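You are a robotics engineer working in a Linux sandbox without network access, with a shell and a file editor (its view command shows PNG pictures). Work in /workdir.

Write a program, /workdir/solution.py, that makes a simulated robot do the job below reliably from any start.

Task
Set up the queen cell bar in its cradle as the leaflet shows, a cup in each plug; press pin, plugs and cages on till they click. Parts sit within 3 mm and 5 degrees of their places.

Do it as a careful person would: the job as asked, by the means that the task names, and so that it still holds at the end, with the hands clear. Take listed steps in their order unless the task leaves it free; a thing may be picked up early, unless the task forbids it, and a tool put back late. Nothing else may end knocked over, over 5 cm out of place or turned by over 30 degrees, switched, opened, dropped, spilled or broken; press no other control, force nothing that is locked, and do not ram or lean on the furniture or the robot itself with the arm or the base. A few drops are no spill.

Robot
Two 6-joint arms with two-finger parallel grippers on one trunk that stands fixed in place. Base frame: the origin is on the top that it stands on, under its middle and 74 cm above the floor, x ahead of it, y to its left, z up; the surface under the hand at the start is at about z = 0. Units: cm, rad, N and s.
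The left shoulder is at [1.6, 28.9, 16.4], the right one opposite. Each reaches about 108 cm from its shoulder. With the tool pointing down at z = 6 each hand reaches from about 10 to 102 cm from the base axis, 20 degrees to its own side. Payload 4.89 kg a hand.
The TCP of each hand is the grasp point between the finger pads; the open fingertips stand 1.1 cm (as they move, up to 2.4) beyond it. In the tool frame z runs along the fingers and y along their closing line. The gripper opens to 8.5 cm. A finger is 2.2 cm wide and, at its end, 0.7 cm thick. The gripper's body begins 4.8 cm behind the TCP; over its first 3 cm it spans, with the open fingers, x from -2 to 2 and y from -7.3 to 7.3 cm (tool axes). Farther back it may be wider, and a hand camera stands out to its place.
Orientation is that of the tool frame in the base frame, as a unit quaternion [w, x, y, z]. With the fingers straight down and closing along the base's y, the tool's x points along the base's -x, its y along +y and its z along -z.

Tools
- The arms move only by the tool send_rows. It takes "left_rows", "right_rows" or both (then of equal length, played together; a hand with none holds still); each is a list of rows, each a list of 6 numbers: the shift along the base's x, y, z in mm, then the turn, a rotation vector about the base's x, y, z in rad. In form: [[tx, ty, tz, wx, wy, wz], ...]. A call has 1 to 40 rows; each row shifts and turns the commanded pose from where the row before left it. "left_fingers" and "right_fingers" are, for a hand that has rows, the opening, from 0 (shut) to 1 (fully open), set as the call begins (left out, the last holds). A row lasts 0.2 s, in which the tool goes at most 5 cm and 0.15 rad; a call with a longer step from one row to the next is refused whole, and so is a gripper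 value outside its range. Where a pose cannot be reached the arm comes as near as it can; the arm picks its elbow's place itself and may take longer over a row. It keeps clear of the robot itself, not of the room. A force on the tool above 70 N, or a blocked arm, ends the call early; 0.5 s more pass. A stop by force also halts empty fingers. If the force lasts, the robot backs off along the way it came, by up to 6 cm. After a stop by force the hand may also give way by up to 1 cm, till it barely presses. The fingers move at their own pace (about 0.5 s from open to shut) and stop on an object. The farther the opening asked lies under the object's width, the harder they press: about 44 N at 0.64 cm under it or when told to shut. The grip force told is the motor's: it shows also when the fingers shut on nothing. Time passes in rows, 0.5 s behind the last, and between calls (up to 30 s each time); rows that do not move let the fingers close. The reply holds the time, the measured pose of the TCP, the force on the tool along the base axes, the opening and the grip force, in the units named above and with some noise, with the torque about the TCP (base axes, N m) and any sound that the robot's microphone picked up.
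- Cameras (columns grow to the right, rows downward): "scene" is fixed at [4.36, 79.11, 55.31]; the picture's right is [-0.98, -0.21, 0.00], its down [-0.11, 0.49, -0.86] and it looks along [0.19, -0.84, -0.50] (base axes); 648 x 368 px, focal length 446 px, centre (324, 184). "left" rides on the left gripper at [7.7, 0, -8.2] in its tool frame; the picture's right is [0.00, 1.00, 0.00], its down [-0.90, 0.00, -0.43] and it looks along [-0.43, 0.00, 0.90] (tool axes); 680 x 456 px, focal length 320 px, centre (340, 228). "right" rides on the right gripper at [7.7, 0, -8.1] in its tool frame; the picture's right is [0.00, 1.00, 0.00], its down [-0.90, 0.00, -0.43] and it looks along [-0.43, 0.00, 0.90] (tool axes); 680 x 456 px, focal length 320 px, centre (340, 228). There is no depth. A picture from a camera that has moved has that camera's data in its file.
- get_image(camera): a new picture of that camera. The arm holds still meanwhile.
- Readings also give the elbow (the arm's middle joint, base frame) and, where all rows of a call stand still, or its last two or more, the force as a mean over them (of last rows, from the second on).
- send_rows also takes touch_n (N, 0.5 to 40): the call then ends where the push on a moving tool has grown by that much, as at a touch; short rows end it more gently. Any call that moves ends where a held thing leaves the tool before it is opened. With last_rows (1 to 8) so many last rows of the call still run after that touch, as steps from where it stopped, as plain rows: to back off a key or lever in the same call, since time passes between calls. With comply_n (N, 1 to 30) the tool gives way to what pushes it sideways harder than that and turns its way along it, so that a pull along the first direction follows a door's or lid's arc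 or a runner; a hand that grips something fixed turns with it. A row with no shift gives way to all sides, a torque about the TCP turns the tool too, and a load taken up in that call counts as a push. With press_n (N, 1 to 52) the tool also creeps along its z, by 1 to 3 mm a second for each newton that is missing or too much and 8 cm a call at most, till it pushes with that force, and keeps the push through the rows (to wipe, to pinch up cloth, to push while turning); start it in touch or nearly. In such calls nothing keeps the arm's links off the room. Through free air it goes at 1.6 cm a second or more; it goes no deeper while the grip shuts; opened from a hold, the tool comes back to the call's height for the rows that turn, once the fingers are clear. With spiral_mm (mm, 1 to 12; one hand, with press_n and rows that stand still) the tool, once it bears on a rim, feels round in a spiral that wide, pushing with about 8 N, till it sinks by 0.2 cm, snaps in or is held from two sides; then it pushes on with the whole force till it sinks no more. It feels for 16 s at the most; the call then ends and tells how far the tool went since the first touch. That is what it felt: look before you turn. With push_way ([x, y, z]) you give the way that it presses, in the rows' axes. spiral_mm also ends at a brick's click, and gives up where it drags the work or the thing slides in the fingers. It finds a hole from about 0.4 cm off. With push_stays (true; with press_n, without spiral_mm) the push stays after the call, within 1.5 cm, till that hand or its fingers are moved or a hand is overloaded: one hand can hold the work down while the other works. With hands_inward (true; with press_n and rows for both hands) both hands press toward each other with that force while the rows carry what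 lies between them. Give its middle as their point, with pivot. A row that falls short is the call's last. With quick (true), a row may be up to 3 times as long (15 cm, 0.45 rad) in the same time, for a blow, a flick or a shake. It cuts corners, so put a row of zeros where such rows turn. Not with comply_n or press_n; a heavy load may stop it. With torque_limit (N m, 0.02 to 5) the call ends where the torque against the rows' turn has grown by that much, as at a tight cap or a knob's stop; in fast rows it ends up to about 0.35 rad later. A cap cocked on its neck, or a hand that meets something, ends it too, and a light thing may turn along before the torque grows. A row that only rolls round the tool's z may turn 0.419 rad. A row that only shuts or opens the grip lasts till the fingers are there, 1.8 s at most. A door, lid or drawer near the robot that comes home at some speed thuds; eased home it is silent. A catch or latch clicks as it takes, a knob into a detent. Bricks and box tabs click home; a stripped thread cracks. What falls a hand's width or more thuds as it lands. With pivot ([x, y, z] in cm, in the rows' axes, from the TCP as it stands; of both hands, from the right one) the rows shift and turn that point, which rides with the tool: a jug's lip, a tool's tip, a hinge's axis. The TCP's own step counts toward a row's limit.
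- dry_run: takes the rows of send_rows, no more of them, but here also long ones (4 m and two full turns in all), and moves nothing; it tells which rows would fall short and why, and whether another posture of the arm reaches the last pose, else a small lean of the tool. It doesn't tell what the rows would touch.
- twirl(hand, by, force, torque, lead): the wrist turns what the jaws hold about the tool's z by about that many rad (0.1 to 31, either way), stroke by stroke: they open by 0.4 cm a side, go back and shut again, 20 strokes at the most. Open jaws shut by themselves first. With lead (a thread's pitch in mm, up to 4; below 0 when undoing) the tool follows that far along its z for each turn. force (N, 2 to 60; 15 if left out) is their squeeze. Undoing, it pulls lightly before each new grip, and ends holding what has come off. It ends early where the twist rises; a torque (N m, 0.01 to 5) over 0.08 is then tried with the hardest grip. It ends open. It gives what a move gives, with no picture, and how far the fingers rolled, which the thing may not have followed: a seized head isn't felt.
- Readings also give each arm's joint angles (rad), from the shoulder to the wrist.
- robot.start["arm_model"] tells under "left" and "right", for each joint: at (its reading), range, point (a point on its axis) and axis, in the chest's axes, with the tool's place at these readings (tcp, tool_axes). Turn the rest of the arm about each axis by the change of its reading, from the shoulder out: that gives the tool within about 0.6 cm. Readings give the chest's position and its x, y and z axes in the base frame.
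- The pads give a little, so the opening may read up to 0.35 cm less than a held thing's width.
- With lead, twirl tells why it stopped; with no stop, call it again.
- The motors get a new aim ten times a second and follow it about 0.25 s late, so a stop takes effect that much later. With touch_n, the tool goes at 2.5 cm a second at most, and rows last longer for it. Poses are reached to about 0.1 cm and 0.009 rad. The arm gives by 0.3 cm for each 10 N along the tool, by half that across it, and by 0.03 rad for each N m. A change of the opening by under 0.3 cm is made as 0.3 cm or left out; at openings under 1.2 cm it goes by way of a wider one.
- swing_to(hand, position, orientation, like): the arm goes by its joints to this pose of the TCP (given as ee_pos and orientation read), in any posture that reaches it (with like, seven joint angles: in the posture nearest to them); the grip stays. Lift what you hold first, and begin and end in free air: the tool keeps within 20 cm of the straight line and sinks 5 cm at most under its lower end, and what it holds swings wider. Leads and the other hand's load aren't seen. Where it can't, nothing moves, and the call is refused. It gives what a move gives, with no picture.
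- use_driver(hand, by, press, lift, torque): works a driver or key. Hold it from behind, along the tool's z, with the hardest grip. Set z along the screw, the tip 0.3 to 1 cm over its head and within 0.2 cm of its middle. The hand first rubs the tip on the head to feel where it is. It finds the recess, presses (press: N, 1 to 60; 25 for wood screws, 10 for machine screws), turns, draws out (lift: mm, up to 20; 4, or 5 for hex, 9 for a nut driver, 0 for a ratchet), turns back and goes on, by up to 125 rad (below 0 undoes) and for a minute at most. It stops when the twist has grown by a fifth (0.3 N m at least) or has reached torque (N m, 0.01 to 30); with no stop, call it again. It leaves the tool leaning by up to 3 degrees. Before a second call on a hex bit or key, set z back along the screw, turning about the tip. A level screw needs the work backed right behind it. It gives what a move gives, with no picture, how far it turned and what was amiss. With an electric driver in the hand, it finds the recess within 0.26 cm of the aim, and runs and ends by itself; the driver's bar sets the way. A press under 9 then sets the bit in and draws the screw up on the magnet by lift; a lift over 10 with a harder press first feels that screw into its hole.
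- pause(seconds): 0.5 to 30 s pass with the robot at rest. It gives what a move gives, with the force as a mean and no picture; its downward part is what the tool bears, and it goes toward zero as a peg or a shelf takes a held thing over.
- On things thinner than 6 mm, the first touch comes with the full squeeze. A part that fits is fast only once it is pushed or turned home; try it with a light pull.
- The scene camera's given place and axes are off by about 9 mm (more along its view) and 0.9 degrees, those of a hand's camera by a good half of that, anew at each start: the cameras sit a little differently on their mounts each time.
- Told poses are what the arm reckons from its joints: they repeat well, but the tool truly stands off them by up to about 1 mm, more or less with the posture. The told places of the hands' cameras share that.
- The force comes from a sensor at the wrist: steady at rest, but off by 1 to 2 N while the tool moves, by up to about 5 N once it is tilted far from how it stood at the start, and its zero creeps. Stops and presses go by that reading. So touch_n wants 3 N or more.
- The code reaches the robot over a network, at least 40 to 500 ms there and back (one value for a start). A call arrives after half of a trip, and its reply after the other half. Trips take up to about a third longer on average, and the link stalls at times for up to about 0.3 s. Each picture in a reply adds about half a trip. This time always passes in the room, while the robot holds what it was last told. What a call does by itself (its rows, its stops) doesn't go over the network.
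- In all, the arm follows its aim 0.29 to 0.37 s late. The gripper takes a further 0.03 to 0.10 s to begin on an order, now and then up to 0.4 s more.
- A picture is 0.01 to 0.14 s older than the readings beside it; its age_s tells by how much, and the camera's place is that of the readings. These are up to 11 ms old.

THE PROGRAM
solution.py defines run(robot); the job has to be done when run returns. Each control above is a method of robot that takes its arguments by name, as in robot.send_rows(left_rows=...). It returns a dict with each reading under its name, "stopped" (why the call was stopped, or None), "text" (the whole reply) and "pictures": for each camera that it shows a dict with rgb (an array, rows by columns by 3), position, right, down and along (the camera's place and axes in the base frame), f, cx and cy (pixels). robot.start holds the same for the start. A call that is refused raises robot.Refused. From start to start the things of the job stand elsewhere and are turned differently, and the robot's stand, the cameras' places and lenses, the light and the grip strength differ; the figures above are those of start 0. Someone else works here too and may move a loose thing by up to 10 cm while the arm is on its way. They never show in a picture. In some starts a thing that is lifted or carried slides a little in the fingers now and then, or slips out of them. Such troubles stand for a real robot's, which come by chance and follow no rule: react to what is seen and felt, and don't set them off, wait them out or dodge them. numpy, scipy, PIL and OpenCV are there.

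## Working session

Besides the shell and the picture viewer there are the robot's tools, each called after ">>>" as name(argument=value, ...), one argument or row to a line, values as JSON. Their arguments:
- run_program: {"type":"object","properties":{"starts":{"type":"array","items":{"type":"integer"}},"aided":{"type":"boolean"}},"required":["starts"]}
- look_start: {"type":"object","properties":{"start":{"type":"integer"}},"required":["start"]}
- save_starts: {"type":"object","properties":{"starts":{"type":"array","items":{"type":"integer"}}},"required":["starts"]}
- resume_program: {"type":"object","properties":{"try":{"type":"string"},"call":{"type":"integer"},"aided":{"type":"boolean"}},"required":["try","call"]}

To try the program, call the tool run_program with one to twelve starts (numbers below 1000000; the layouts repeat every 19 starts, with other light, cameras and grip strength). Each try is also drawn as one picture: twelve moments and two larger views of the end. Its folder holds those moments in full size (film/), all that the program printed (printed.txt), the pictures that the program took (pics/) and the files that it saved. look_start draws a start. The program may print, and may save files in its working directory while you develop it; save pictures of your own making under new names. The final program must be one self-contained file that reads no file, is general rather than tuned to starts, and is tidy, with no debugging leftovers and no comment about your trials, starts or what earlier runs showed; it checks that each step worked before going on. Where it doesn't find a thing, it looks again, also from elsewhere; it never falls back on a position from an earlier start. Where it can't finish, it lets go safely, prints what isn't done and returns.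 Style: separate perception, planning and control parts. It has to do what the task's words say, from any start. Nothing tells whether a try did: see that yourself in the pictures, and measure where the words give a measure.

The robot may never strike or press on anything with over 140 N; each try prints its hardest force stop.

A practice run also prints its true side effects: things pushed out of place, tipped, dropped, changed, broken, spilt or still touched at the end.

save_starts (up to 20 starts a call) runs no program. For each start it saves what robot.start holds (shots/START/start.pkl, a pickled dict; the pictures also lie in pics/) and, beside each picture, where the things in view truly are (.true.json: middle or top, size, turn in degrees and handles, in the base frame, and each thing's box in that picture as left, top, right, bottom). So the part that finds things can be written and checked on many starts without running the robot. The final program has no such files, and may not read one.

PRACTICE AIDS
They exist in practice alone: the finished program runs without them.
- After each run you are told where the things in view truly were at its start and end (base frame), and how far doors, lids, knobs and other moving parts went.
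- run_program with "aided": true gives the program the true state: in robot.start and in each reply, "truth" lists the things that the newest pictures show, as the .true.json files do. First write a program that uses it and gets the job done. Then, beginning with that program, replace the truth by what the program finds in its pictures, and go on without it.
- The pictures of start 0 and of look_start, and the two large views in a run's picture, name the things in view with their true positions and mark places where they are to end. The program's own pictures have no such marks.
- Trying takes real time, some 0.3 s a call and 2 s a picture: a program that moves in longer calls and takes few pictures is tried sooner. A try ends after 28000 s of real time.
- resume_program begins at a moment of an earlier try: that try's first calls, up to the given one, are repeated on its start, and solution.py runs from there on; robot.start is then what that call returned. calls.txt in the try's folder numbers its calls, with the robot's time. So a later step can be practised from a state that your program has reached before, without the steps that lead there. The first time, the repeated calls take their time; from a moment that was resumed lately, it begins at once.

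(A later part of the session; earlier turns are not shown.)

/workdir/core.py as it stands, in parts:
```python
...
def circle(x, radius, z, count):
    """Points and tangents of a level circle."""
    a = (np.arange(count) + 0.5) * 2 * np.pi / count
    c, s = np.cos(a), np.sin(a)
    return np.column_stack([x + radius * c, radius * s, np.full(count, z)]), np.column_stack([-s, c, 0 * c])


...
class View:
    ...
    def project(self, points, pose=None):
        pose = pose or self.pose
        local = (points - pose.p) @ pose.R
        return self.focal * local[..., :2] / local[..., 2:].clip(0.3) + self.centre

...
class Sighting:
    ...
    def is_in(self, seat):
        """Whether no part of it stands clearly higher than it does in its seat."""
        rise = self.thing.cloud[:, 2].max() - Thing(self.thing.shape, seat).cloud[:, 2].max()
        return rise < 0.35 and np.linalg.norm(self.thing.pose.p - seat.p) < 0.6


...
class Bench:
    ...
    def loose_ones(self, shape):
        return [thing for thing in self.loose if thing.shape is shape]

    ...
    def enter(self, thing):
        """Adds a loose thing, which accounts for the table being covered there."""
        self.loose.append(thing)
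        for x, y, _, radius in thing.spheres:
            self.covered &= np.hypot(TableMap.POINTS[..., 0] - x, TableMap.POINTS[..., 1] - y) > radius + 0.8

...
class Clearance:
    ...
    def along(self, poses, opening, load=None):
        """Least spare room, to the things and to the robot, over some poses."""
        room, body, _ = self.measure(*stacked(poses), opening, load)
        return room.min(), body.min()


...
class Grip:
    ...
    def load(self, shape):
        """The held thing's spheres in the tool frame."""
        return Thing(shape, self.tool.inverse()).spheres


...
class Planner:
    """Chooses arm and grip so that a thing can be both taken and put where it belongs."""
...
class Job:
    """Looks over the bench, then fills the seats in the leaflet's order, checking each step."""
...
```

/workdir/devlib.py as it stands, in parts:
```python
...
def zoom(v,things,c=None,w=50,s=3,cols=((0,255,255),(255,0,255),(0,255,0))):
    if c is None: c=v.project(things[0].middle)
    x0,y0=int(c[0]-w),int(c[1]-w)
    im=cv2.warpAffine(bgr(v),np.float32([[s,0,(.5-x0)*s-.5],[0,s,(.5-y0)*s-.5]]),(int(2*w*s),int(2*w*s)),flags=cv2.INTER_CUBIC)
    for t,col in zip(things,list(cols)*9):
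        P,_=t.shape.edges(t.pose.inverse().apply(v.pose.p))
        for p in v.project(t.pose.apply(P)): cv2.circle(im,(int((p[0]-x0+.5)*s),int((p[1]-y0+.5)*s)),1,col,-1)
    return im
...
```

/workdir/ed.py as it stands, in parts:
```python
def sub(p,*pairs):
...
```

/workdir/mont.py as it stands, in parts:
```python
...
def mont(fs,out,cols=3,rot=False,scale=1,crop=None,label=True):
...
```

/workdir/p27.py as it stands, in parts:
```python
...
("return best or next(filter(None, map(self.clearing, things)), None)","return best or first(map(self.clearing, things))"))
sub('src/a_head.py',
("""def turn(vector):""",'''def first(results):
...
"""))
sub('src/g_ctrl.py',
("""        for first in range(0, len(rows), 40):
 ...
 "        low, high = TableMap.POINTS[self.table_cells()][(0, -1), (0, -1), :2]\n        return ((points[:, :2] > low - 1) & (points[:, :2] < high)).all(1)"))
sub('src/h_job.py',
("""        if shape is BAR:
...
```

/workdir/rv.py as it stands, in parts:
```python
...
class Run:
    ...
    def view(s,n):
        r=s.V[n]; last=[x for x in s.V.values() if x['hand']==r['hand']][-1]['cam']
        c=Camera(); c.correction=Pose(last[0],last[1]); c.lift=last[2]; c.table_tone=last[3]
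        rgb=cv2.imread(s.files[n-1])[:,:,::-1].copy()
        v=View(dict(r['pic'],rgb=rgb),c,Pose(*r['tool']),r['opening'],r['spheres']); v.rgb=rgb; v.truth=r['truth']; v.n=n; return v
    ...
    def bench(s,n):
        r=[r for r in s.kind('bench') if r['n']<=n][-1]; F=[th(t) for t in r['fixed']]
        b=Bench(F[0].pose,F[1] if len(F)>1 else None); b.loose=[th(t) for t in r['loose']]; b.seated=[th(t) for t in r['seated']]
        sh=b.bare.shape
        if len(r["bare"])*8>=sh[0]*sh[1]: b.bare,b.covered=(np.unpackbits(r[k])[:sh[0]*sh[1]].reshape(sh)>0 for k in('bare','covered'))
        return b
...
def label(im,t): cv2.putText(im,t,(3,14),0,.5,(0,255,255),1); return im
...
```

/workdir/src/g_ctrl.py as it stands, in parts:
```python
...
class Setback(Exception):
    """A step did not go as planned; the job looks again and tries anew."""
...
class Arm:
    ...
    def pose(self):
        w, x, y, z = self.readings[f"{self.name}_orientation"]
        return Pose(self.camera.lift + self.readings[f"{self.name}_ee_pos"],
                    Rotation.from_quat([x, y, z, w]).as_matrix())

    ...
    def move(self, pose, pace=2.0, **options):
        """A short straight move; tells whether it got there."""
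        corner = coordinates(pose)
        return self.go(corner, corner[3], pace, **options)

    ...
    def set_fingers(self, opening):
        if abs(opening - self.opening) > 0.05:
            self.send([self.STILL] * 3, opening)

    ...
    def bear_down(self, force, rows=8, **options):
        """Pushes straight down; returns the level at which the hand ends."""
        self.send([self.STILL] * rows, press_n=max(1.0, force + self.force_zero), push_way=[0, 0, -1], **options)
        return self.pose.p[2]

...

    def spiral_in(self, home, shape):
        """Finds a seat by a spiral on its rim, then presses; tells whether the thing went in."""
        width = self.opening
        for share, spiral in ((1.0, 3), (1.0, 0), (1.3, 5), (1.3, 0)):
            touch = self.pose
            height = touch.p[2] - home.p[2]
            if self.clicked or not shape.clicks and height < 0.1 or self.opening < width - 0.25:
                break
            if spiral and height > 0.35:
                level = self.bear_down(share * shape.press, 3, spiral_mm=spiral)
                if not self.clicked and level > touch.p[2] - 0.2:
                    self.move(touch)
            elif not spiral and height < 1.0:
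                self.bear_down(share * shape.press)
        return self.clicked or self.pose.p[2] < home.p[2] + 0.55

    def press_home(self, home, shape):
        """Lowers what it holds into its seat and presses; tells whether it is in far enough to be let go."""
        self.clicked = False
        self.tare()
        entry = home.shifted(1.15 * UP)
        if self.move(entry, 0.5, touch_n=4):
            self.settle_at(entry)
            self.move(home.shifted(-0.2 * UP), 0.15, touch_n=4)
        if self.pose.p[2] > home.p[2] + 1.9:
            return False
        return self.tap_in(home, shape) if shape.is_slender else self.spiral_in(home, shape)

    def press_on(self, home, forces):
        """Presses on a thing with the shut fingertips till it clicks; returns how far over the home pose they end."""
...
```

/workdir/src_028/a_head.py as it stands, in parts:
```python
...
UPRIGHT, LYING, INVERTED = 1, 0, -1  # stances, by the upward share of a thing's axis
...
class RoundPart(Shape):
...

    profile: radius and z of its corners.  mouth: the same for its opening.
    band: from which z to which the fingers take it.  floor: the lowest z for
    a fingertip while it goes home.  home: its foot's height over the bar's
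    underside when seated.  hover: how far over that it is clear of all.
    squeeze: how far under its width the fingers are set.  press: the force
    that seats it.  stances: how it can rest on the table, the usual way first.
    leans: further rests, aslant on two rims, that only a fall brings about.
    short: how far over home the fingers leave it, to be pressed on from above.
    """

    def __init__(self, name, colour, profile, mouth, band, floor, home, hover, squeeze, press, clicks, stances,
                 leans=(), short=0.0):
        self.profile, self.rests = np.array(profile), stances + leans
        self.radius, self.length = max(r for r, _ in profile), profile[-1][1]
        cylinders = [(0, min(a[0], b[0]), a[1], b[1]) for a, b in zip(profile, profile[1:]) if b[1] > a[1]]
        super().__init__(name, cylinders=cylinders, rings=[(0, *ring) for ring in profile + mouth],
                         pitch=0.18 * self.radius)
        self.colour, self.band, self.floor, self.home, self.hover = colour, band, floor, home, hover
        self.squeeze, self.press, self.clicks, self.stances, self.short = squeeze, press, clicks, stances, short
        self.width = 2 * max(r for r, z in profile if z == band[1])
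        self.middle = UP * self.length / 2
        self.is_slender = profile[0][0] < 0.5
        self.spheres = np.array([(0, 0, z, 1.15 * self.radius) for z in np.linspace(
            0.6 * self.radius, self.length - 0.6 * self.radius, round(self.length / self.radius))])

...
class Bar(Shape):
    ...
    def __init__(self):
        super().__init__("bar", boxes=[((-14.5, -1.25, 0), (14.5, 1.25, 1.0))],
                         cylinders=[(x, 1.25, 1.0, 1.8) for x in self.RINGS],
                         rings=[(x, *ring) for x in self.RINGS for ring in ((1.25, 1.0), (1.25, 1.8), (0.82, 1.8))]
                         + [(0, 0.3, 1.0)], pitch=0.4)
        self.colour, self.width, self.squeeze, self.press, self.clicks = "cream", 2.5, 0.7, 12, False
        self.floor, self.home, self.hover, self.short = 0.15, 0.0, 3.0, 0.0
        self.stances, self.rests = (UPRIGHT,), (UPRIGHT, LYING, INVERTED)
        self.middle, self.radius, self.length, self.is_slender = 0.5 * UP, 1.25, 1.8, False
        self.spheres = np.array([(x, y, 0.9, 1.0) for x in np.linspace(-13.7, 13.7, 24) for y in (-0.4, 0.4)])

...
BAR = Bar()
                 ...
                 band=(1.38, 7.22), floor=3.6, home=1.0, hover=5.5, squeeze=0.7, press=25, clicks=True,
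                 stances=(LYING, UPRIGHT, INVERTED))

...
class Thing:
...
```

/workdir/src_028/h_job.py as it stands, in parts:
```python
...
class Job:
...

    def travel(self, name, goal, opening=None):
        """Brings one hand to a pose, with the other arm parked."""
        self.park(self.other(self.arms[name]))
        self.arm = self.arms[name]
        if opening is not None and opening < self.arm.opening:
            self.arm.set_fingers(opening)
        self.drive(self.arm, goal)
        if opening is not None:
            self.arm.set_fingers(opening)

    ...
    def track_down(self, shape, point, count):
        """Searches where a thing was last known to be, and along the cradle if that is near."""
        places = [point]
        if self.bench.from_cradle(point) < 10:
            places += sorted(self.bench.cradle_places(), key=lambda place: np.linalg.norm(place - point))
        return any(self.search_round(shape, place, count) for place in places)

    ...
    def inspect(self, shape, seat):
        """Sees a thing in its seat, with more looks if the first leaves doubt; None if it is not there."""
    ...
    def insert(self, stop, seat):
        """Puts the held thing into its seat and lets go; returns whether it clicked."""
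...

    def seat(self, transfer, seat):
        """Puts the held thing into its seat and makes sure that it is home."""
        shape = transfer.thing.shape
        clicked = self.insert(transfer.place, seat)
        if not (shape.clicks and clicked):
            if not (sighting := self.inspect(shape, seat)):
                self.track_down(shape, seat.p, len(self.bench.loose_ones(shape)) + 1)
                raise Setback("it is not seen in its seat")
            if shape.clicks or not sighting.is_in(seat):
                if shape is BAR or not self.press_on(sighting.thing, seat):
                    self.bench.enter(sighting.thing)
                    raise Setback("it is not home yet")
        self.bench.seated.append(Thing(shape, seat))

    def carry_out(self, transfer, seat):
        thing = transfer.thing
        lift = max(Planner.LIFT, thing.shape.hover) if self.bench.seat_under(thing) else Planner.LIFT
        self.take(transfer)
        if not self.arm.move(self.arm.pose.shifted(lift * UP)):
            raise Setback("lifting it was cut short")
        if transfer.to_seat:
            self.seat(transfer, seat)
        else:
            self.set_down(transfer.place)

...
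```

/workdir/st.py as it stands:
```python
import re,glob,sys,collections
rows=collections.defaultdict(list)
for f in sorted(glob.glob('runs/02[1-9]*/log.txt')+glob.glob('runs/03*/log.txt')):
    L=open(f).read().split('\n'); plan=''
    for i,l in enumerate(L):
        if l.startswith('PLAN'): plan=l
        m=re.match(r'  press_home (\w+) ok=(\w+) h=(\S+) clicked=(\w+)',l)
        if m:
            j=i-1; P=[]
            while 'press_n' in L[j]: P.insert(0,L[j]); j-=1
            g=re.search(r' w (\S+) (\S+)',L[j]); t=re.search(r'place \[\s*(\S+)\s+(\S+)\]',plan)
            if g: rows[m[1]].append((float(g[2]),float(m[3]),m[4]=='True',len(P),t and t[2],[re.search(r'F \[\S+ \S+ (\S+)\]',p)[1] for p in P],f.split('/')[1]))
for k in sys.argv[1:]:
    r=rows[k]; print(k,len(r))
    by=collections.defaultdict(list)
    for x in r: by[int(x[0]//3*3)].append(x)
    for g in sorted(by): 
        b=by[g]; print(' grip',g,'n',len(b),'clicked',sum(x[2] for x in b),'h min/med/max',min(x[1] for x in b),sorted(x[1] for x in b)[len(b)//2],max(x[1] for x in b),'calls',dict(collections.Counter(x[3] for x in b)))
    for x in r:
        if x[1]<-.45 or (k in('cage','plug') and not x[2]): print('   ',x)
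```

```bash
cd /workdir && cat >> st.py <<'EOF'
if 'plug' in sys.argv: print(sorted((x[0],x[1],x[5][0]) for x in rows['plug'] if x[0]<24))
EOF
python st.py plug | tail -1; grep -B6 "press_on h.*False" runs/02[4-9]*/log.txt | grep "locate_seated\|press_on" | cut -c1-150; grep -h "locate_seated .* \(cage\|plug\)" runs/02[1-9]*/log.txt | cut -c1-120
```

```text
[(17.4, -0.11, '2.1'), (17.5, -0.15, '1.7'), (17.6, -0.18, '1.8'), (17.8, -0.3, '1.1'), (17.8, -0.09, '1.6'), (18.1, -0.17, '0.8'), (18.2, -0.16, '2.0'), (18.2, 0.15, '-1.6'), (18.3, -0.17, '2.0'), (18.5, -0.44, '1.9'), (18.6, -0.58, '3.6'), (18.6, -0.39, '1.9'), (18.7, -0.27, '1.4'), (18.7, -0.21, '1.6'), (18.7, -0.2, '1.2'), (18.8, -0.37, '1.8'), (18.8, -0.15, '2.0'), (19.0, -0.23, '1.8'), (19.0, -0.17, '0.8'), (19.1, -0.19, '2.1'), (19.2, -0.17, '2.8'), (19.2, -0.16, '2.0'), (19.2, -0.14, '0.2'), (19.6, -0.21, '2.6'), (20.0, -0.16, '1.6'), (20.0, -0.11, '2.1'), (20.1, -0.12, '1.3'), (20.7, -0.06, '2.4'), (20.7, 0.0, '2.3'), (20.9, -0.41, '7.5'), (21.3, -0.24, '2.4'), (21.3, -0.13, '2.2'), (21.3, -0.07, '2.0'), (21.5, -0.03, '2.8'), (21.5, -0.02, '3.3'), (21.7, -0.09, '2.1'), (22.1, -0.07, '2.7'), (22.1, -0.05, '1.8'), (22.3, -0.28, '2.0'), (22.3, 0.27, '0.9'), (22.4, -0.09, '1.3'), (22.4, -0.08, '2.8'), (22.5, -0.04, '2.3'), (22.5, -0.03, '1.2'), (22.7, -0.08, '2.1'), (22.7, -0.04, '1.8'), (22.7, -0.03, '2.2'), (22.7, -0.02, '2.4'), (22.7, 0.02, '1.6'), (22.8, -0.02, '3.7'), (23.0, -0.29, '1.6'), (23.1, -0.03, '1.3'), (23.2, -0.1, '1.6'), (23.2, -0.07, '2.5'), (23.4, 0.0, '2.2'), (23.8, -0.03, '2.0'), (23.8, -0.02, '1.6'), (23.8, 0.0, '2.1'), (23.9, 0.13, '-0.2')]
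runs/025_start22/log.txt:  press_on h=0.06 clicked=False
runs/025_start22/log.txt-  locate_seated #114 cup off [-0.02 -0.03  0.    0.01 -0.01  0.  ] sup 0.76 ev 1.97 st 1 0.0s err [ 0.07  0.01 -0.05] true [3
runs/025_start22/log.txt:  press_on h=0.09 clicked=False
runs/025_start32/log.txt:  press_on h=0.08 clicked=False
runs/025_start5/log.txt:  press_on h=0.02 clicked=False
runs/029_start62/log.txt-  locate_seated #57 cage off [-0.   -0.   -0.04 -0.   -0.    0.  ] sup 0.61 ev 0.55 st 1 0.0s  
runs/029_start62/log.txt:  press_on h=3.16 clicked=False
runs/029_start62/log.txt:  press_on h=3.16 clicked=False
  locate_seated #30 plug off [ 0.03 -0.01  0.21  0.01  0.02 -0.  ] sup 0.84 shown 1.00 0.0s err [0.04 0.11 0.21] true [3
  locate_seated #33 plug off [-0.01 -0.    0.18 -0.   -0.01  0.  ] sup 0.86 shown 1.00 0.0s err [0.01 0.04 0.18] true [3
  locate_seated #36 plug off [-0.   -0.02  0.13  0.01  0.    0.  ] sup 0.87 shown 1.00 0.0s err [0.04 0.05 0.13] true [3
  locate_seated #39 plug off [ 0.02 -0.    0.05  0.    0.01 -0.  ] sup 0.86 shown 1.00 0.0s err [0.01 0.09 0.05] true [3
  locate_seated #55 cage off [ 0.    0.02 -0.11 -0.01 -0.01  0.  ] sup 0.76 shown 0.88 0.0s err [-0.02  0.02 -0.1 ] true
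  locate_seated #61 cage off [-0.01 -0.01 -0.18  0.   -0.    0.  ] sup 0.79 shown 1.00 0.0s err [ 0.03  0.03 -0.17] true
  locate_seated #67 cage off [-0.01 -0.01 -0.13  0.   -0.    0.  ] sup 0.78 shown 1.00 0.0s err [ 0.02  0.03 -0.12] true
  locate_seated #43 plug off [-0.02 -0.    0.14 -0.   -0.01 -0.  ] sup 0.84 shown 1.00 0.0s err [ 0.02 -0.03  0.14] true
  locate_seated #46 plug off [-0.01 -0.01 -0.04  0.01 -0.01 -0.  ] sup 0.78 shown 1.00 0.0s err [ 0.03 -0.02 -0.04] true
  locate_seated #49 plug off [-0.    0.01 -0.06 -0.01 -0.   -0.  ] sup 0.83 shown 1.00 0.0s err [-0.01 -0.   -0.06] true
  locate_seated #52 plug off [-0.01  0.01 -0.02 -0.01 -0.01 -0.  ] sup 0.86 shown 1.00 0.0s err [-0.01 -0.01 -0.02] true
  locate_seated #67 cage off [ 0.01 -0.   -0.17 -0.    0.    0.  ] sup 0.76 shown 1.00 0.1s err [ 0.01  0.02 -0.16] true
  locate_seated #70 cage off [-0.01 -0.01 -0.16  0.   -0.   -0.  ] sup 0.77 shown 1.00 0.0s err [ 0.03 -0.02 -0.15] true
  locate_seated #73 cage off [-0.02 -0.02 -0.13  0.   -0.   -0.  ] sup 0.73 shown 1.00 0.1s err [ 0.04 -0.03 -0.12] true
  locate_seated #76 cage off [-0.03 -0.03 -0.11  0.01 -0.   -0.  ] sup 0.67 shown 1.00 0.0s err [ 0.07 -0.03 -0.1 ] true
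  locate_seated #33 plug off [ 0.01 -0.    0.11  0.    0.    0.  ] sup 0.82 shown 1.00 0.0s err [-0.01  0.06  0.11] true
  locate_seated #36 plug off [-0.01 -0.01  0.04  0.   -0.   -0.  ] sup 0.70 shown 1.00 0.0s err [-0.    0.04  0.04] true
  locate_seated #39 plug off [ 0.    0.02  0.08 -0.01  0.   -0.  ] sup 0.71 shown 1.00 0.0s err [-0.06  0.05  0.08] true
  locate_seated #42 plug off [-0.02  0.    0.13  0.   -0.01  0.  ] sup 0.77 shown 1.00 0.0s err [-0.03  0.02  0.13] true
  locate_seated #57 cage off [-0.    0.01 -0.12 -0.   -0.    0.  ] sup 0.71 shown 1.00 0.0s err [-0.04  0.04 -0.11] true
  locate_seated #61 cage off [-0.   -0.   -0.14  0.    0.    0.  ] sup 0.72 shown 1.00 0.0s err [-0.    0.06 -0.13] true
  locate_seated #67 cage off [-0.01 -0.01 -0.09  0.01  0.   -0.  ] sup 0.70 shown 1.00 0.0s err [ 0.    0.05 -0.08] true
  locate_seated #76 cage off [ 0.    0.01 -0.12 -0.    0.    0.  ] sup 0.70 shown 1.00 0.0s err [-0.05  0.05 -0.11] true
  locate_seated #27 plug off [ 0.01 -0.    0.15  0.    0.01  0.  ] sup 0.76 shown 1.00 0.1s err [ 0.01 -0.    0.15] true
  locate_seated #30 plug off [ 0.01  0.   -0.01  0.    0.   -0.  ] sup 0.70 shown 1.00 0.0s err [ 0.   -0.01 -0.01] true
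  locate_seated #33 plug off [ 0.01 -0.   -0.08  0.    0.   -0.  ] sup 0.79 shown 1.00 0.0s err [ 0.01 -0.01 -0.08] true
  locate_seated #36 plug off [-0.01  0.    0.11 -0.   -0.01  0.  ] sup 0.68 shown 1.00 0.0s err [ 0.01 -0.04  0.11] true
  locate_seated #51 cage off [-0.    0.01 -0.16 -0.01 -0.    0.  ] sup 0.77 shown 1.00 0.0s err [-0.03 -0.02 -0.15] true
  locate_seated #54 cage off [ 0.    0.   -0.19 -0.    0.    0.  ] sup 0.80 shown 1.00 0.0s err [-0.01 -0.01 -0.18] true
  locate_seated #57 cage off [ 0.01 -0.02 -0.02  0.02  0.    0.  ] sup 0.66 shown 1.00 0.0s err [ 0.08  0.01 -0.01] true
  locate_seated #63 cage off [-0.01 -0.01 -0.2   0.    0.    0.  ] sup 0.77 shown 1.00 0.0s err [ 0.02 -0.02 -0.19] true
  locate_seated #28 plug off [-0.02  0.    0.05 -0.   -0.01 -0.  ] sup 0.77 shown 1.00 0.0s err [-0.07 -0.03  0.05] true
  locate_seated #31 plug off [-0.    0.01  0.18 -0.01 -0.    0.  ] sup 0.79 shown 1.00 0.0s err [-0.08 -0.01  0.18] true
  locate_seated #34 plug off [-0.    0.01  0.09 -0.01 -0.    0.  ] sup 0.75 shown 1.00 0.0s err [-0.07 -0.01  0.09] true
  locate_seated #37 plug off [ 0.01  0.03  0.13 -0.02  0.01  0.  ] sup 0.76 shown 1.00 0.0s err [-0.08  0.02  0.13] true
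  locate_seated #52 cage off [ 0.    0.01 -0.14 -0.   -0.    0.  ] sup 0.68 shown 1.00 0.1s err [-0.09 -0.01 -0.13] true
  locate_seated #55 cage off [-0.   -0.02 -0.11  0.    0.    0.  ] sup 0.57 shown 1.00 0.0s err [-0.02 -0.   -0.1 ] true
  locate_seated #58 cage off [-0.02 -0.01 -0.08 -0.01 -0.01 -0.  ] sup 0.65 shown 1.00 0.1s err [-0.06 -0.04 -0.07] true
  locate_seated #64 cage off [-0.02 -0.01 -0.04  0.   -0.01  0.  ] sup 0.68 shown 1.00 0.0s err [-0.03 -0.05 -0.03] true
  locate_seated #31 plug off [ 0.01  0.    0.04 -0.    0.   -0.  ] sup 0.76 shown 1.00 0.0s err [-0.03  0.06  0.04] true
  locate_seated #34 plug off [ 0.    0.01  0.11 -0.    0.    0.  ] sup 0.72 shown 1.00 0.0s err [-0.04  0.06  0.11] true
  locate_seated #37 plug off [ 0.01 -0.01 -0.13  0.01  0.01 -0.  ] sup 0.73 shown 1.00 0.0s err [-0.03  0.07 -0.13] true
  locate_seated #40 plug off [ 0.02 -0.    0.08  0.01  0.01  0.  ] sup 0.72 shown 1.00 0.0s err [-0.03  0.08  0.08] true
  locate_seated #28 plug off [ 0.01 -0.    0.02 -0.    0.   -0.  ] sup 0.84 shown 1.00 0.0s err [-0.02  0.    0.02] true
  locate_seated #31 plug off [ 0.02  0.01 -0.01 -0.01  0.01  0.  ] sup 0.84 shown 1.00 0.0s err [-0.04  0.02 -0.01] true
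  locate_seated #34 plug off [ 0.02 -0.01  0.18  0.01  0.01  0.  ] sup 0.79 shown 1.00 0.0s err [0.01 0.02 0.18] true [3
  locate_seated #37 plug off [ 0.02 -0.01  0.01  0.01  0.02  0.  ] sup 0.87 shown 1.00 0.0s err [-0.    0.03  0.01] true
  locate_seated #27 plug off [ 0.02 -0.01  0.02  0.01  0.01  0.  ] sup 0.82 shown 1.00 0.0s err [ 0.04 -0.01  0.02] true
  locate_seated #30 plug off [ 0.02 -0.02  0.01  0.01  0.01 -0.  ] sup 0.76 shown 1.00 0.0s err [ 0.06 -0.01  0.01] true
  locate_seated #35 plug off [ 0.   -0.01  0.07  0.    0.   -0.  ] sup 0.80 shown 1.00 0.0s err [ 0.04 -0.03  0.07] true
  locate_seated #38 plug off [ 0.02 -0.01  0.08  0.01  0.01  0.  ] sup 0.80 shown 1.00 0.0s err [ 0.04 -0.02  0.08] true
  locate_seated #28 plug off [-0.    0.    0.09 -0.   -0.   -0.  ] sup 0.77 shown 1.00 0.0s err [-0.06 -0.01  0.09] true
  locate_seated #31 plug off [-0.01 -0.02  0.03  0.01 -0.01 -0.  ] sup 0.74 shown 1.00 0.0s err [-0.02 -0.02  0.03] true
  locate_seated #34 plug off [-0.01  0.01 -0.06 -0.   -0.   -0.  ] sup 0.79 shown 1.00 0.0s err [-0.06 -0.02 -0.06] true
  locate_seated #37 plug off [ 0.01  0.03  0.03 -0.02  0.01 -0.  ] sup 0.75 shown 1.00 0.0s err [-0.09  0.02  0.03] true
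  locate_seated #30 plug off [-0.01 -0.01  0.15  0.   -0.    0.  ] sup 0.86 shown 1.00 0.0s err [0.04 0.04 0.15] true [3
  locate_seated #33 plug off [ 0.    0.01 -0.02 -0.01  0.   -0.  ] sup 0.83 shown 1.00 0.0s err [ 0.01  0.05 -0.02] true
  locate_seated #36 plug off [ 0.01 -0.02  0.02  0.01  0.01 -0.  ] sup 0.87 shown 1.00 0.0s err [0.05 0.06 0.02] true [3
  locate_seated #39 plug off [-0.03  0.01  0.01 -0.   -0.02 -0.  ] sup 0.85 shown 1.00 0.0s err [-0.01 -0.    0.01] true
  locate_seated #55 cage off [-0.01 -0.01 -0.08 -0.   -0.01  0.  ] sup 0.80 shown 0.89 0.0s err [ 0.03  0.01 -0.07] true
  locate_seated #61 cage off [-0.01 -0.01 -0.17 -0.   -0.   -0.  ] sup 0.78 shown 1.00 0.0s err [ 0.02  0.02 -0.16] true
  locate_seated #67 cage off [-0.02 -0.01 -0.17 -0.   -0.    0.  ] sup 0.77 shown 1.00 0.0s err [ 0.03  0.02 -0.16] true
  locate_seated #73 cage off [-0.02 -0.   -0.2  -0.   -0.    0.  ] sup 0.79 shown 1.00 0.0s err [ 0.01  0.02 -0.19] true
  locate_seated #33 plug off [-0.02 -0.    0.06 -0.   -0.01 -0.  ] sup 0.87 shown 1.00 0.0s err [-0.   -0.03  0.06] true
  locate_seated #36 plug off [-0.    0.01  0.03 -0.01 -0.   -0.  ] sup 0.83 shown 1.00 0.0s err [-0.03  0.    0.03] true
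  locate_seated #39 plug off [-0.   -0.01  0.12  0.   -0.    0.  ] sup 0.81 shown 1.00 0.0s err [-0.    0.01  0.12] true
  locate_seated #42 plug off [-0.01 -0.   -0.02  0.   -0.01 -0.  ] sup 0.85 shown 1.00 0.0s err [-0.01 -0.01 -0.02] true
  locate_seated #57 cage off [ 0.01  0.   -0.09 -0.   -0.    0.  ] sup 0.73 shown 1.00 0.0s err [-0.01  0.02 -0.08] true
  locate_seated #60 cage off [-0.01 -0.01 -0.05  0.   -0.   -0.  ] sup 0.47 shown 0.59 0.0s err [ 0.01 -0.02 -0.04] true
  locate_seated #66 cage off [-0.02 -0.01 -0.15  0.   -0.01  0.  ] sup 0.77 shown 1.00 0.0s err [ 0.01 -0.03 -0.14] true
  locate_seated #71 cage off [-0.01 -0.01 -0.1   0.   -0.    0.  ] sup 0.75 shown 1.00 0.0s err [ 0.01 -0.02 -0.09] true
  locate_seated #31 plug off [ 0.02 -0.01 -0.01  0.01  0.01  0.  ] sup 0.70 shown 1.00 0.0s err [ 0.03  0.01 -0.01] true
  locate_seated #34 plug off [ 0.01 -0.02  0.04  0.01  0.   -0.  ] sup 0.73 shown 1.00 0.0s err [ 0.05 -0.01  0.04] true
  locate_seated #37 plug off [ 0.01 -0.02 -0.12  0.01  0.   -0.  ] sup 0.65 shown 1.00 0.0s err [ 0.06 -0.01 -0.12] true
  locate_seated #40 plug off [ 0.01  0.01  0.02 -0.    0.01 -0.  ] sup 0.75 shown 1.00 0.0s err [ 0.04 -0.    0.02] true
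  locate_seated #55 cage off [-0.02 -0.02 -0.16  0.   -0.    0.  ] sup 0.67 shown 1.00 0.0s err [ 0.04 -0.04 -0.15] true
  locate_seated #58 cage off [-0.02 -0.01 -0.09  0.    0.   -0.  ] sup 0.71 shown 1.00 0.0s err [ 0.05 -0.04 -0.08] true
  locate_seated #61 cage off [-0.01 -0.01 -0.1   0.    0.01  0.  ] sup 0.70 shown 1.00 0.0s err [ 0.06 -0.   -0.09] true
  locate_seated #67 cage off [-0.01 -0.   -0.18 -0.   -0.    0.  ] sup 0.70 shown 1.00 0.0s err [ 0.03 -0.04 -0.17] true
  locate_seated #28 plug off [ 0.01  0.    0.05 -0.    0.   -0.  ] sup 0.84 shown 1.00 0.0s err [0.   0.04 0.05] true [3
  locate_seated #31 plug off [ 0.    0.01  0.13 -0.01  0.    0.  ] sup 0.83 shown 1.00 0.0s err [-0.01  0.03  0.13] true
  locate_seated #34 plug off [ 0.    0.01  0.05 -0.01 -0.   -0.  ] sup 0.79 shown 1.00 0.0s err [-0.01  0.03  0.05] true
  locate_seated #37 plug off [-0.    0.01  0.01 -0.   -0.   -0.  ] sup 0.78 shown 1.00 0.0s err [0.   0.02 0.01] true [3
  locate_seated #52 cage off [ 0.    0.01 -0.13 -0.    0.    0.  ] sup 0.77 shown 1.00 0.0s err [-0.01  0.03 -0.12] true
  locate_seated #55 cage off [-0.01 -0.01 -0.1  -0.   -0.    0.  ] sup 0.65 shown 1.00 0.0s err [ 0.02 -0.   -0.09] true
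  locate_seated #58 cage off [ 0.01  0.01 -0.13 -0.    0.    0.  ] sup 0.77 shown 1.00 0.0s err [-0.02  0.04 -0.12] true
  locate_seated #64 cage off [-0.01  0.   -0.06 -0.   -0.01  0.  ] sup 0.74 shown 1.00 0.0s err [-0.   -0.01 -0.05] true
  locate_seated #29 plug off [ 0.02 -0.02 -0.05  0.01  0.01  0.  ] sup 0.79 shown 1.00 0.0s err [-0.01  0.04 -0.05] true
  locate_seated #32 plug off [ 0.   -0.    0.09  0.    0.   -0.  ] sup 0.76 shown 1.00 0.0s err [-0.03  0.02  0.09] true
  locate_seated #35 plug off [ 0.01 -0.01 -0.08  0.01  0.01 -0.  ] sup 0.75 shown 1.00 0.0s err [-0.02  0.04 -0.08] true
  locate_seated #38 plug off [ 0.02 -0.    0.02  0.    0.01 -0.  ] sup 0.79 shown 1.00 0.0s err [-0.02  0.05  0.02] true
  locate_seated #53 cage off [-0.01  0.   -0.13 -0.    0.    0.  ] sup 0.76 shown 1.00 0.0s err [-0.05  0.02 -0.12] true
  locate_seated #59 cage off [-0.    0.01 -0.18 -0.   -0.    0.  ] sup 0.80 shown 1.00 0.0s err [-0.06  0.01 -0.17] true
  locate_seated #62 cage off [-0.02 -0.02 -0.04  0.01  0.01 -0.  ] sup 0.64 shown 0.98 0.0s err [ 0.04  0.04 -0.03] true
  locate_seated #68 cage off [ 0.    0.   -0.13 -0.    0.    0.  ] sup 0.78 shown 1.00 0.0s err [-0.04  0.02 -0.12] true
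  locate_seated #34 plug off [ 0.01  0.   -0.01 -0.    0.01 -0.  ] sup 0.87 shown 1.00 0.0s err [-0.03  0.09 -0.01] true
  locate_seated #37 plug off [-0.02 -0.02 -0.05  0.01 -0.01 -0.  ] sup 0.83 shown 1.00 0.0s err [ 0.02  0.05 -0.05] true
  locate_seated #40 plug off [-0.   -0.01  0.02  0.   -0.   -0.  ] sup 0.85 shown 1.00 0.0s err [-0.01  0.07  0.02] true
  locate_seated #43 plug off [-0.02 -0.03  0.01  0.02 -0.01 -0.  ] sup 0.87 shown 1.00 0.0s err [0.04 0.05 0.01] true [3
  locate_seated #58 cage off [-0.   -0.   -0.21 -0.01 -0.    0.  ] sup 0.80 shown 1.00 0.0s err [-0.03  0.07 -0.2 ] true
  locate_seated #61 cage off [-0.02 -0.01 -0.01  0.   -0.01 -0.  ] sup 0.62 shown 0.78 0.0s err [-0.    0.01 -0.  ] true
  locate_seated #64 cage off [-0.    0.01 -0.09 -0.   -0.   -0.  ] sup 0.81 shown 0.57 0.0s err [-0.04  0.07 -0.08] true
  locate_seated #67 cage off [-0.02 -0.   -0.11  0.   -0.    0.  ] sup 0.76 shown 1.00 0.0s err [-0.    0.05 -0.1 ] true
  locate_seated #30 plug off [ 0.02 -0.01 -0.05  0.01  0.01 -0.  ] sup 0.75 shown 1.00 0.0s err [ 0.01 -0.07 -0.06] true
  locate_seated #33 plug off [ 0.02  0.01 -0.08 -0.01  0.01 -0.  ] sup 0.65 shown 1.00 0.0s err [-0.04  0.03 -0.08] true
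  locate_seated #36 plug off [ 0.01  0.    0.18 -0.    0.01  0.  ] sup 0.66 shown 1.00 0.0s err [-0.03  0.02  0.18] true
  locate_seated #39 plug off [0.03 0.   0.03 0.   0.02 0.  ] sup 0.70 shown 1.00 0.0s err [-0.03 -0.05  0.03] true [37.5
  locate_seated #54 cage off [-0.01  0.01 -0.16 -0.   -0.    0.  ] sup 0.71 shown 1.00 0.0s err [-0.03 -0.02 -0.15] true
  locate_seated #57 cage off [-0.01  0.   -0.17  0.    0.    0.  ] sup 0.70 shown 1.00 0.0s err [-0.01 -0.01 -0.16] true
  locate_seated #60 cage off [ 0.01  0.01 -0.13  0.    0.    0.  ] sup 0.80 shown 1.00 0.0s err [-0.03  0.01 -0.12] true
  locate_seated #63 cage off [-0.01 -0.   -0.13 -0.   -0.    0.  ] sup 0.78 shown 1.00 0.0s err [-0.03 -0.03 -0.12] true
  locate_seated #30 plug off [-0.02  0.    0.09 -0.   -0.01  0.  ] sup 0.76 shown 1.00 0.0s err [-0.01 -0.04  0.09] true
  locate_seated #33 plug off [ 0.   -0.01  0.08  0.   -0.   -0.  ] sup 0.82 shown 1.00 0.0s err [ 0.02 -0.01  0.08] true
  locate_seated #36 plug off [ 0.    0.01  0.03  0.   -0.01 -0.  ] sup 0.82 shown 1.00 0.0s err [ 0.   -0.01  0.03] true
  locate_seated #41 plug off [ 0.01  0.    0.07 -0.    0.01  0.  ] sup 0.79 shown 1.00 0.0s err [0.01 0.01 0.07] true [3
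  locate_seated #56 cage off [-0.02 -0.   -0.03 -0.01 -0.01 -0.  ] sup 0.69 shown 0.85 0.0s err [-0.03 -0.08 -0.02] true
  locate_seated #62 cage off [-0.01 -0.01 -0.12 -0.   -0.    0.  ] sup 0.75 shown 1.00 0.0s err [ 0.01 -0.03 -0.11] true
  locate_seated #68 cage off [-0.01 -0.01 -0.1   0.   -0.   -0.  ] sup 0.73 shown 1.00 0.0s err [ 0.03 -0.03 -0.09] true
  locate_seated #74 cage off [-0.01 -0.   -0.14  0.   -0.    0.  ] sup 0.78 shown 1.00 0.0s err [ 0.02 -0.02 -0.13] true
  locate_seated #28 plug off [ 0.02 -0.02  0.06  0.01  0.01 -0.  ] sup 0.85 shown 1.00 0.0s err [0.03 0.04 0.06] true [3
  locate_seated #31 plug off [ 0.01  0.01 -0.16 -0.01  0.01 -0.  ] sup 0.77 shown 1.00 0.0s err [-0.02 -0.07 -0.26] true
  locate_seated #34 plug off [ 0.02 -0.01  0.08  0.01  0.01  0.  ] sup 0.80 shown 1.00 0.0s err [0.02 0.03 0.08] true [3
  locate_seated #37 plug off [-0.02 -0.    0.03  0.   -0.01 -0.  ] sup 0.79 shown 1.00 0.0s err [-0.   -0.03  0.03] true
  locate_seated #30 plug off [ 0.03  0.01  0.11 -0.01  0.01 -0.  ] sup 0.82 shown 1.00 0.0s err [0.04 0.03 0.11] true [3
  locate_seated #33 plug off [ 0.    0.01  0.06 -0.01 -0.   -0.  ] sup 0.82 shown 1.00 0.0s err [ 0.04 -0.02  0.06] true
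  locate_seated #36 plug off [-0.01 -0.02  0.05  0.01 -0.01 -0.  ] sup 0.83 shown 1.00 0.0s err [ 0.09 -0.04  0.05] true
  locate_seated #39 plug off [-0.01 -0.01  0.12  0.01 -0.    0.  ] sup 0.85 shown 1.00 0.0s err [ 0.08 -0.03  0.12] true
  locate_seated #54 cage off [ 0.01  0.02 -0.13 -0.    0.    0.  ] sup 0.76 shown 1.00 0.0s err [ 0.03  0.01 -0.12] true
  locate_seated #57 cage off [-0.01 -0.01 -0.15  0.   -0.   -0.  ] sup 0.77 shown 1.00 0.0s err [ 0.07 -0.04 -0.14] true
  locate_seated #60 cage off [-0.01 -0.01 -0.16  0.   -0.   -0.  ] sup 0.73 shown 1.00 0.0s err [ 0.07 -0.05 -0.15] true
  locate_seated #63 cage off [-0.01  0.   -0.14 -0.   -0.    0.  ] sup 0.75 shown 1.00 0.0s err [ 0.04 -0.04 -0.13] true
  locate_seated #33 plug off [ 0.01 -0.02  0.02  0.01  0.01 -0.  ] sup 0.81 shown 1.00 0.0s err [0.01 0.06 0.02] true [3
  locate_seated #36 plug off [ 0.01 -0.02  0.16  0.01  0.   -0.  ] sup 0.77 shown 1.00 0.0s err [0.02 0.05 0.16] true [3
  locate_seated #39 plug off [-0.01 -0.01  0.17  0.   -0.    0.  ] sup 0.82 shown 1.00 0.0s err [-0.01  0.03  0.17] true
  locate_seated #42 plug off [ 0.   -0.01  0.1   0.    0.    0.  ] sup 0.80 shown 1.00 0.0s err [-0.01  0.05  0.1 ] true
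  locate_seated #58 cage off [-0.02 -0.02 -0.17  0.   -0.   -0.  ] sup 0.74 shown 1.00 0.0s err [ 0.01  0.02 -0.16] true
  locate_seated #61 cage off [-0.01 -0.   -0.16  0.   -0.    0.  ] sup 0.76 shown 1.00 0.0s err [-0.01  0.03 -0.15] true
  locate_seated #64 cage off [ 0.    0.01 -0.13 -0.   -0.    0.  ] sup 0.79 shown 1.00 0.0s err [-0.05  0.04 -0.12] true
  locate_seated #67 cage off [ 0.    0.01 -0.12 -0.   -0.    0.  ] sup 0.80 shown 1.00 0.0s err [-0.04  0.04 -0.11] true
  locate_seated #51 plug off [ 0.01 -0.02  0.01  0.01 -0.   -0.  ] sup 0.59 ev 0.79 st 1 0.0s err [-0.08 -0.03 -0.09] tr
  locate_seated #54 cage off [ 0.01  0.    0.05  0.01 -0.    0.  ] sup 0.78 ev 4.20 st 1 0.0s  
  locate_seated #57 cage off [-0.   -0.   -0.04 -0.   -0.    0.  ] sup 0.61 ev 0.55 st 1 0.0s  
  locate_seated #84 cage off [-0.03 -0.03 -0.05  0.01 -0.01  0.  ] sup 0.72 ev 3.78 st 1 0.0s  
  locate_seated #130 cage off [-0.03 -0.03 -0.06  0.   -0.01 -0.  ] sup 0.70 ev 3.58 st 1 0.0s  
```

```bash
cd /workdir && cat > t37.py <<'EOF'
from rv import *
ims=[]
for d in ['029_start62','028_start50','029_start65','029_start60']:
    R=Run(d); c=[]
    for n,r in R.V.items():
        p=np.array(r['pic']['position']); ax=np.column_stack([r['pic'][k] for k in('right','down','along')])
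        l=(np.array([0,0,6.])-p)@ax
        if l[2]>5 and abs(l[0]/l[2])<.8 and abs(l[1]/l[2])<.5: c.append((round(l[2]),n,p.round().tolist()))
    print(d,sorted(c)[:14])
EOF
python t37.py
```

```text
029_start62 [(23, 134, [6.0, -7.0, 29.0]), (23, 135, [6.0, -7.0, 29.0]), (23, 136, [6.0, -7.0, 29.0]), (23, 137, [6.0, -7.0, 29.0]), (23, 138, [6.0, -7.0, 29.0]), (23, 139, [6.0, -7.0, 29.0]), (23, 140, [6.0, -7.0, 29.0]), (23, 141, [6.0, -7.0, 29.0]), (23, 142, [6.0, -7.0, 29.0]), (23, 143, [6.0, -7.0, 29.0]), (23, 144, [6.0, -7.0, 29.0]), (23, 145, [6.0, -7.0, 29.0]), (23, 146, [6.0, -7.0, 29.0]), (23, 147, [6.0, -7.0, 29.0])]
028_start50 []
029_start65 [(31, 51, [36.0, -8.0, 26.0])]
029_start60 [(30, 66, [35.0, 1.0, 26.0])]
```

```bash
cd /workdir && python - <<'EOF'
from ed import sub
sub('src/a_head.py',
 ("to be pressed on from above.\n","to be pressed on from above.\n    traction: the most push, as a share of the grip force, where the fingers could slide far down it.\n"),
 ("leans=(), short=0.0):","leans=(), short=0.0, traction=np.inf):"),
 ("        self.profile, self.rests = np.array(profile), stances + leans\n","        self.profile, self.rests, self.traction = np.array(profile), stances + leans, traction\n"),
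 ("self.floor, self.home, self.hover, self.short = 0.15, 0.0, 3.0, 0.0","self.floor, self.home, self.hover, self.short, self.traction = 0.15, 0.0, 3.0, 0.0, 0.5"),
 ("stances=(LYING, UPRIGHT, INVERTED))","stances=(LYING, UPRIGHT, INVERTED), traction=0.5)"))
sub('src/g_ctrl.py',
 (("    def spiral_in(","    def press_home("),'''    def spiral_in(self, home, shape):
        """Finds a seat by a spiral on its rim, then presses as hard as the grip bears; tells if the thing went in."""
        width, bearable = self.opening, max(6.0, shape.traction * self.readings[f"{self.name}_grasp_force"])
        for share, spiral in ((1.0, 3), (1.0, 0), (1.3, 5), (1.3, 0)):
            touch, force = self.pose, min(share * shape.press, bearable)
            height = touch.p[2] - home.p[2]
            if self.clicked or height < (-0.15 if shape.clicks else 0.1) or self.opening < width - 0.25:
                break
            if spiral and height > 0.35:
                level = self.bear_down(force, 3, spiral_mm=spiral)
                if not self.clicked and level > touch.p[2] - 0.2:
                    self.move(touch)
            elif not spiral and height < 1.0:
                self.bear_down(force)
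        return self.clicked or self.pose.p[2] < home.p[2] + 0.55

'''))
sub('src/h_job.py',
 ("        if opening is not None and opening < self.arm.opening:\n            self.arm.set_fingers(opening)\n",
  "        if opening is not None and opening < self.arm.opening and self.can_narrow(opening):\n            self.arm.set_fingers(opening)\n"),
 ("    def travel(self",'''    def can_narrow(self, opening):
        """Whether the fingers can close to this opening where they are without meeting a thing."""
        clearance = self.clearance(self.arm)
        return all(clearance.along([self.arm.pose], width)[0] > Planner.LEAST_ROOM
                   for width in np.linspace(opening, self.arm.opening, 5))

    def travel(self'''),
 (("    def seat(self, transfer","    def carry_out("),'''    def seat(self, transfer, seat):
        """Puts the held thing into its seat and makes sure that it is home."""
        shape = transfer.thing.shape
        clicked = self.insert(transfer.place, seat)
        placed = Thing(shape, seat)
        self.bench.seated.append(placed)
        if shape.clicks and clicked:
            return
        sighting = self.inspect(shape, seat)
        if sighting and (sighting.is_in(seat) and not shape.clicks or shape is not BAR and self.press_on(placed, seat)):
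            return
        self.bench.seated.remove(placed)
        if sighting:
            self.bench.enter(sighting.thing)
            raise Setback("it is not home yet")
        self.track_down(shape, seat.p, len(self.bench.loose_ones(shape)) + 1)
        raise Setback("it is not seen in its seat")

'''))
EOF
python build.py rec.py; awk 'length>120 {print FILENAME": "$0}' src/*.py; python -c "import core"; grep -n "press_n\|get_image" runs/029_start62/calls.txt | cut -c1-90 | awk -F: '$1>370 && $1<420' | head -12; tail -3 runs/029_start62/calls.txt | cut -c1-150
```

```text
373:373 730.9 s get_image
388:388 765.2 s get_image
401:401 791.8 s get_image
412:412 814.7 s get_image
820 2105.1 s get_image
821 2105.8 s dry_run
822 2109.8 s send_rows
```

```bash
cd /workdir && cat > exp_mast.py <<'EOF'

import pickle
def run(robot):
    job=Job(robot) if False else None
    readings=dict(robot.start); st=dict(robot.start)
    print(sorted(st))
EOF
cat > t38.py <<'EOF'
from rv import *
ims=[]
def draw(im,proj):
    for z,col in ((0,(0,255,255)),(5,(0,255,0)),(10,(255,0,255)),(15,(255,255,0))):
        for r in (4,):
            for p in proj(circle(0,r,z,30)[0]): cv2.circle(im,tuple(np.rint(p).astype(int)),1,col,-1)
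    return im
R=Run('029_start62'); v=R.view(134); c=v.project(np.array([2,0,5.]))
im=zoom(v,[],c,120,2); ims.append(draw(im,lambda P:(v.project(P)-(c-120).astype(int))*2))
for s in range(19):
    try: S=pickle.load(open(f'shots/{s}/start.pkl','rb'))
    except: continue
    p=S['pictures']['scene']; ax=np.column_stack([p[k] for k in('right','down','along')])
    def proj(P): l=(P-p['position'])@ax; return p['f']*l[...,:2]/l[...,2:]+(p['cx'],p['cy'])
    c=proj(np.array([0,0,6.]))
    if 30<c[0]<620 and 30<c[1]<345:
        im=cv2.warpAffine(np.array(p['rgb'])[:,:,::-1].copy(),np.float32([[3,0,-3*(c[0]-80)],[0,3,-3*(c[1]-80)]]),(480,480),flags=cv2.INTER_CUBIC)
        ims.append(label(draw(im,lambda P:(proj(P)-c+80)*3),f'{s} {np.round(p["position"])}'))
mont(ims[:8],'v/m.jpg',4)
EOF
python t38.py; rm exp_mast.py
```

```text
(no output)
```

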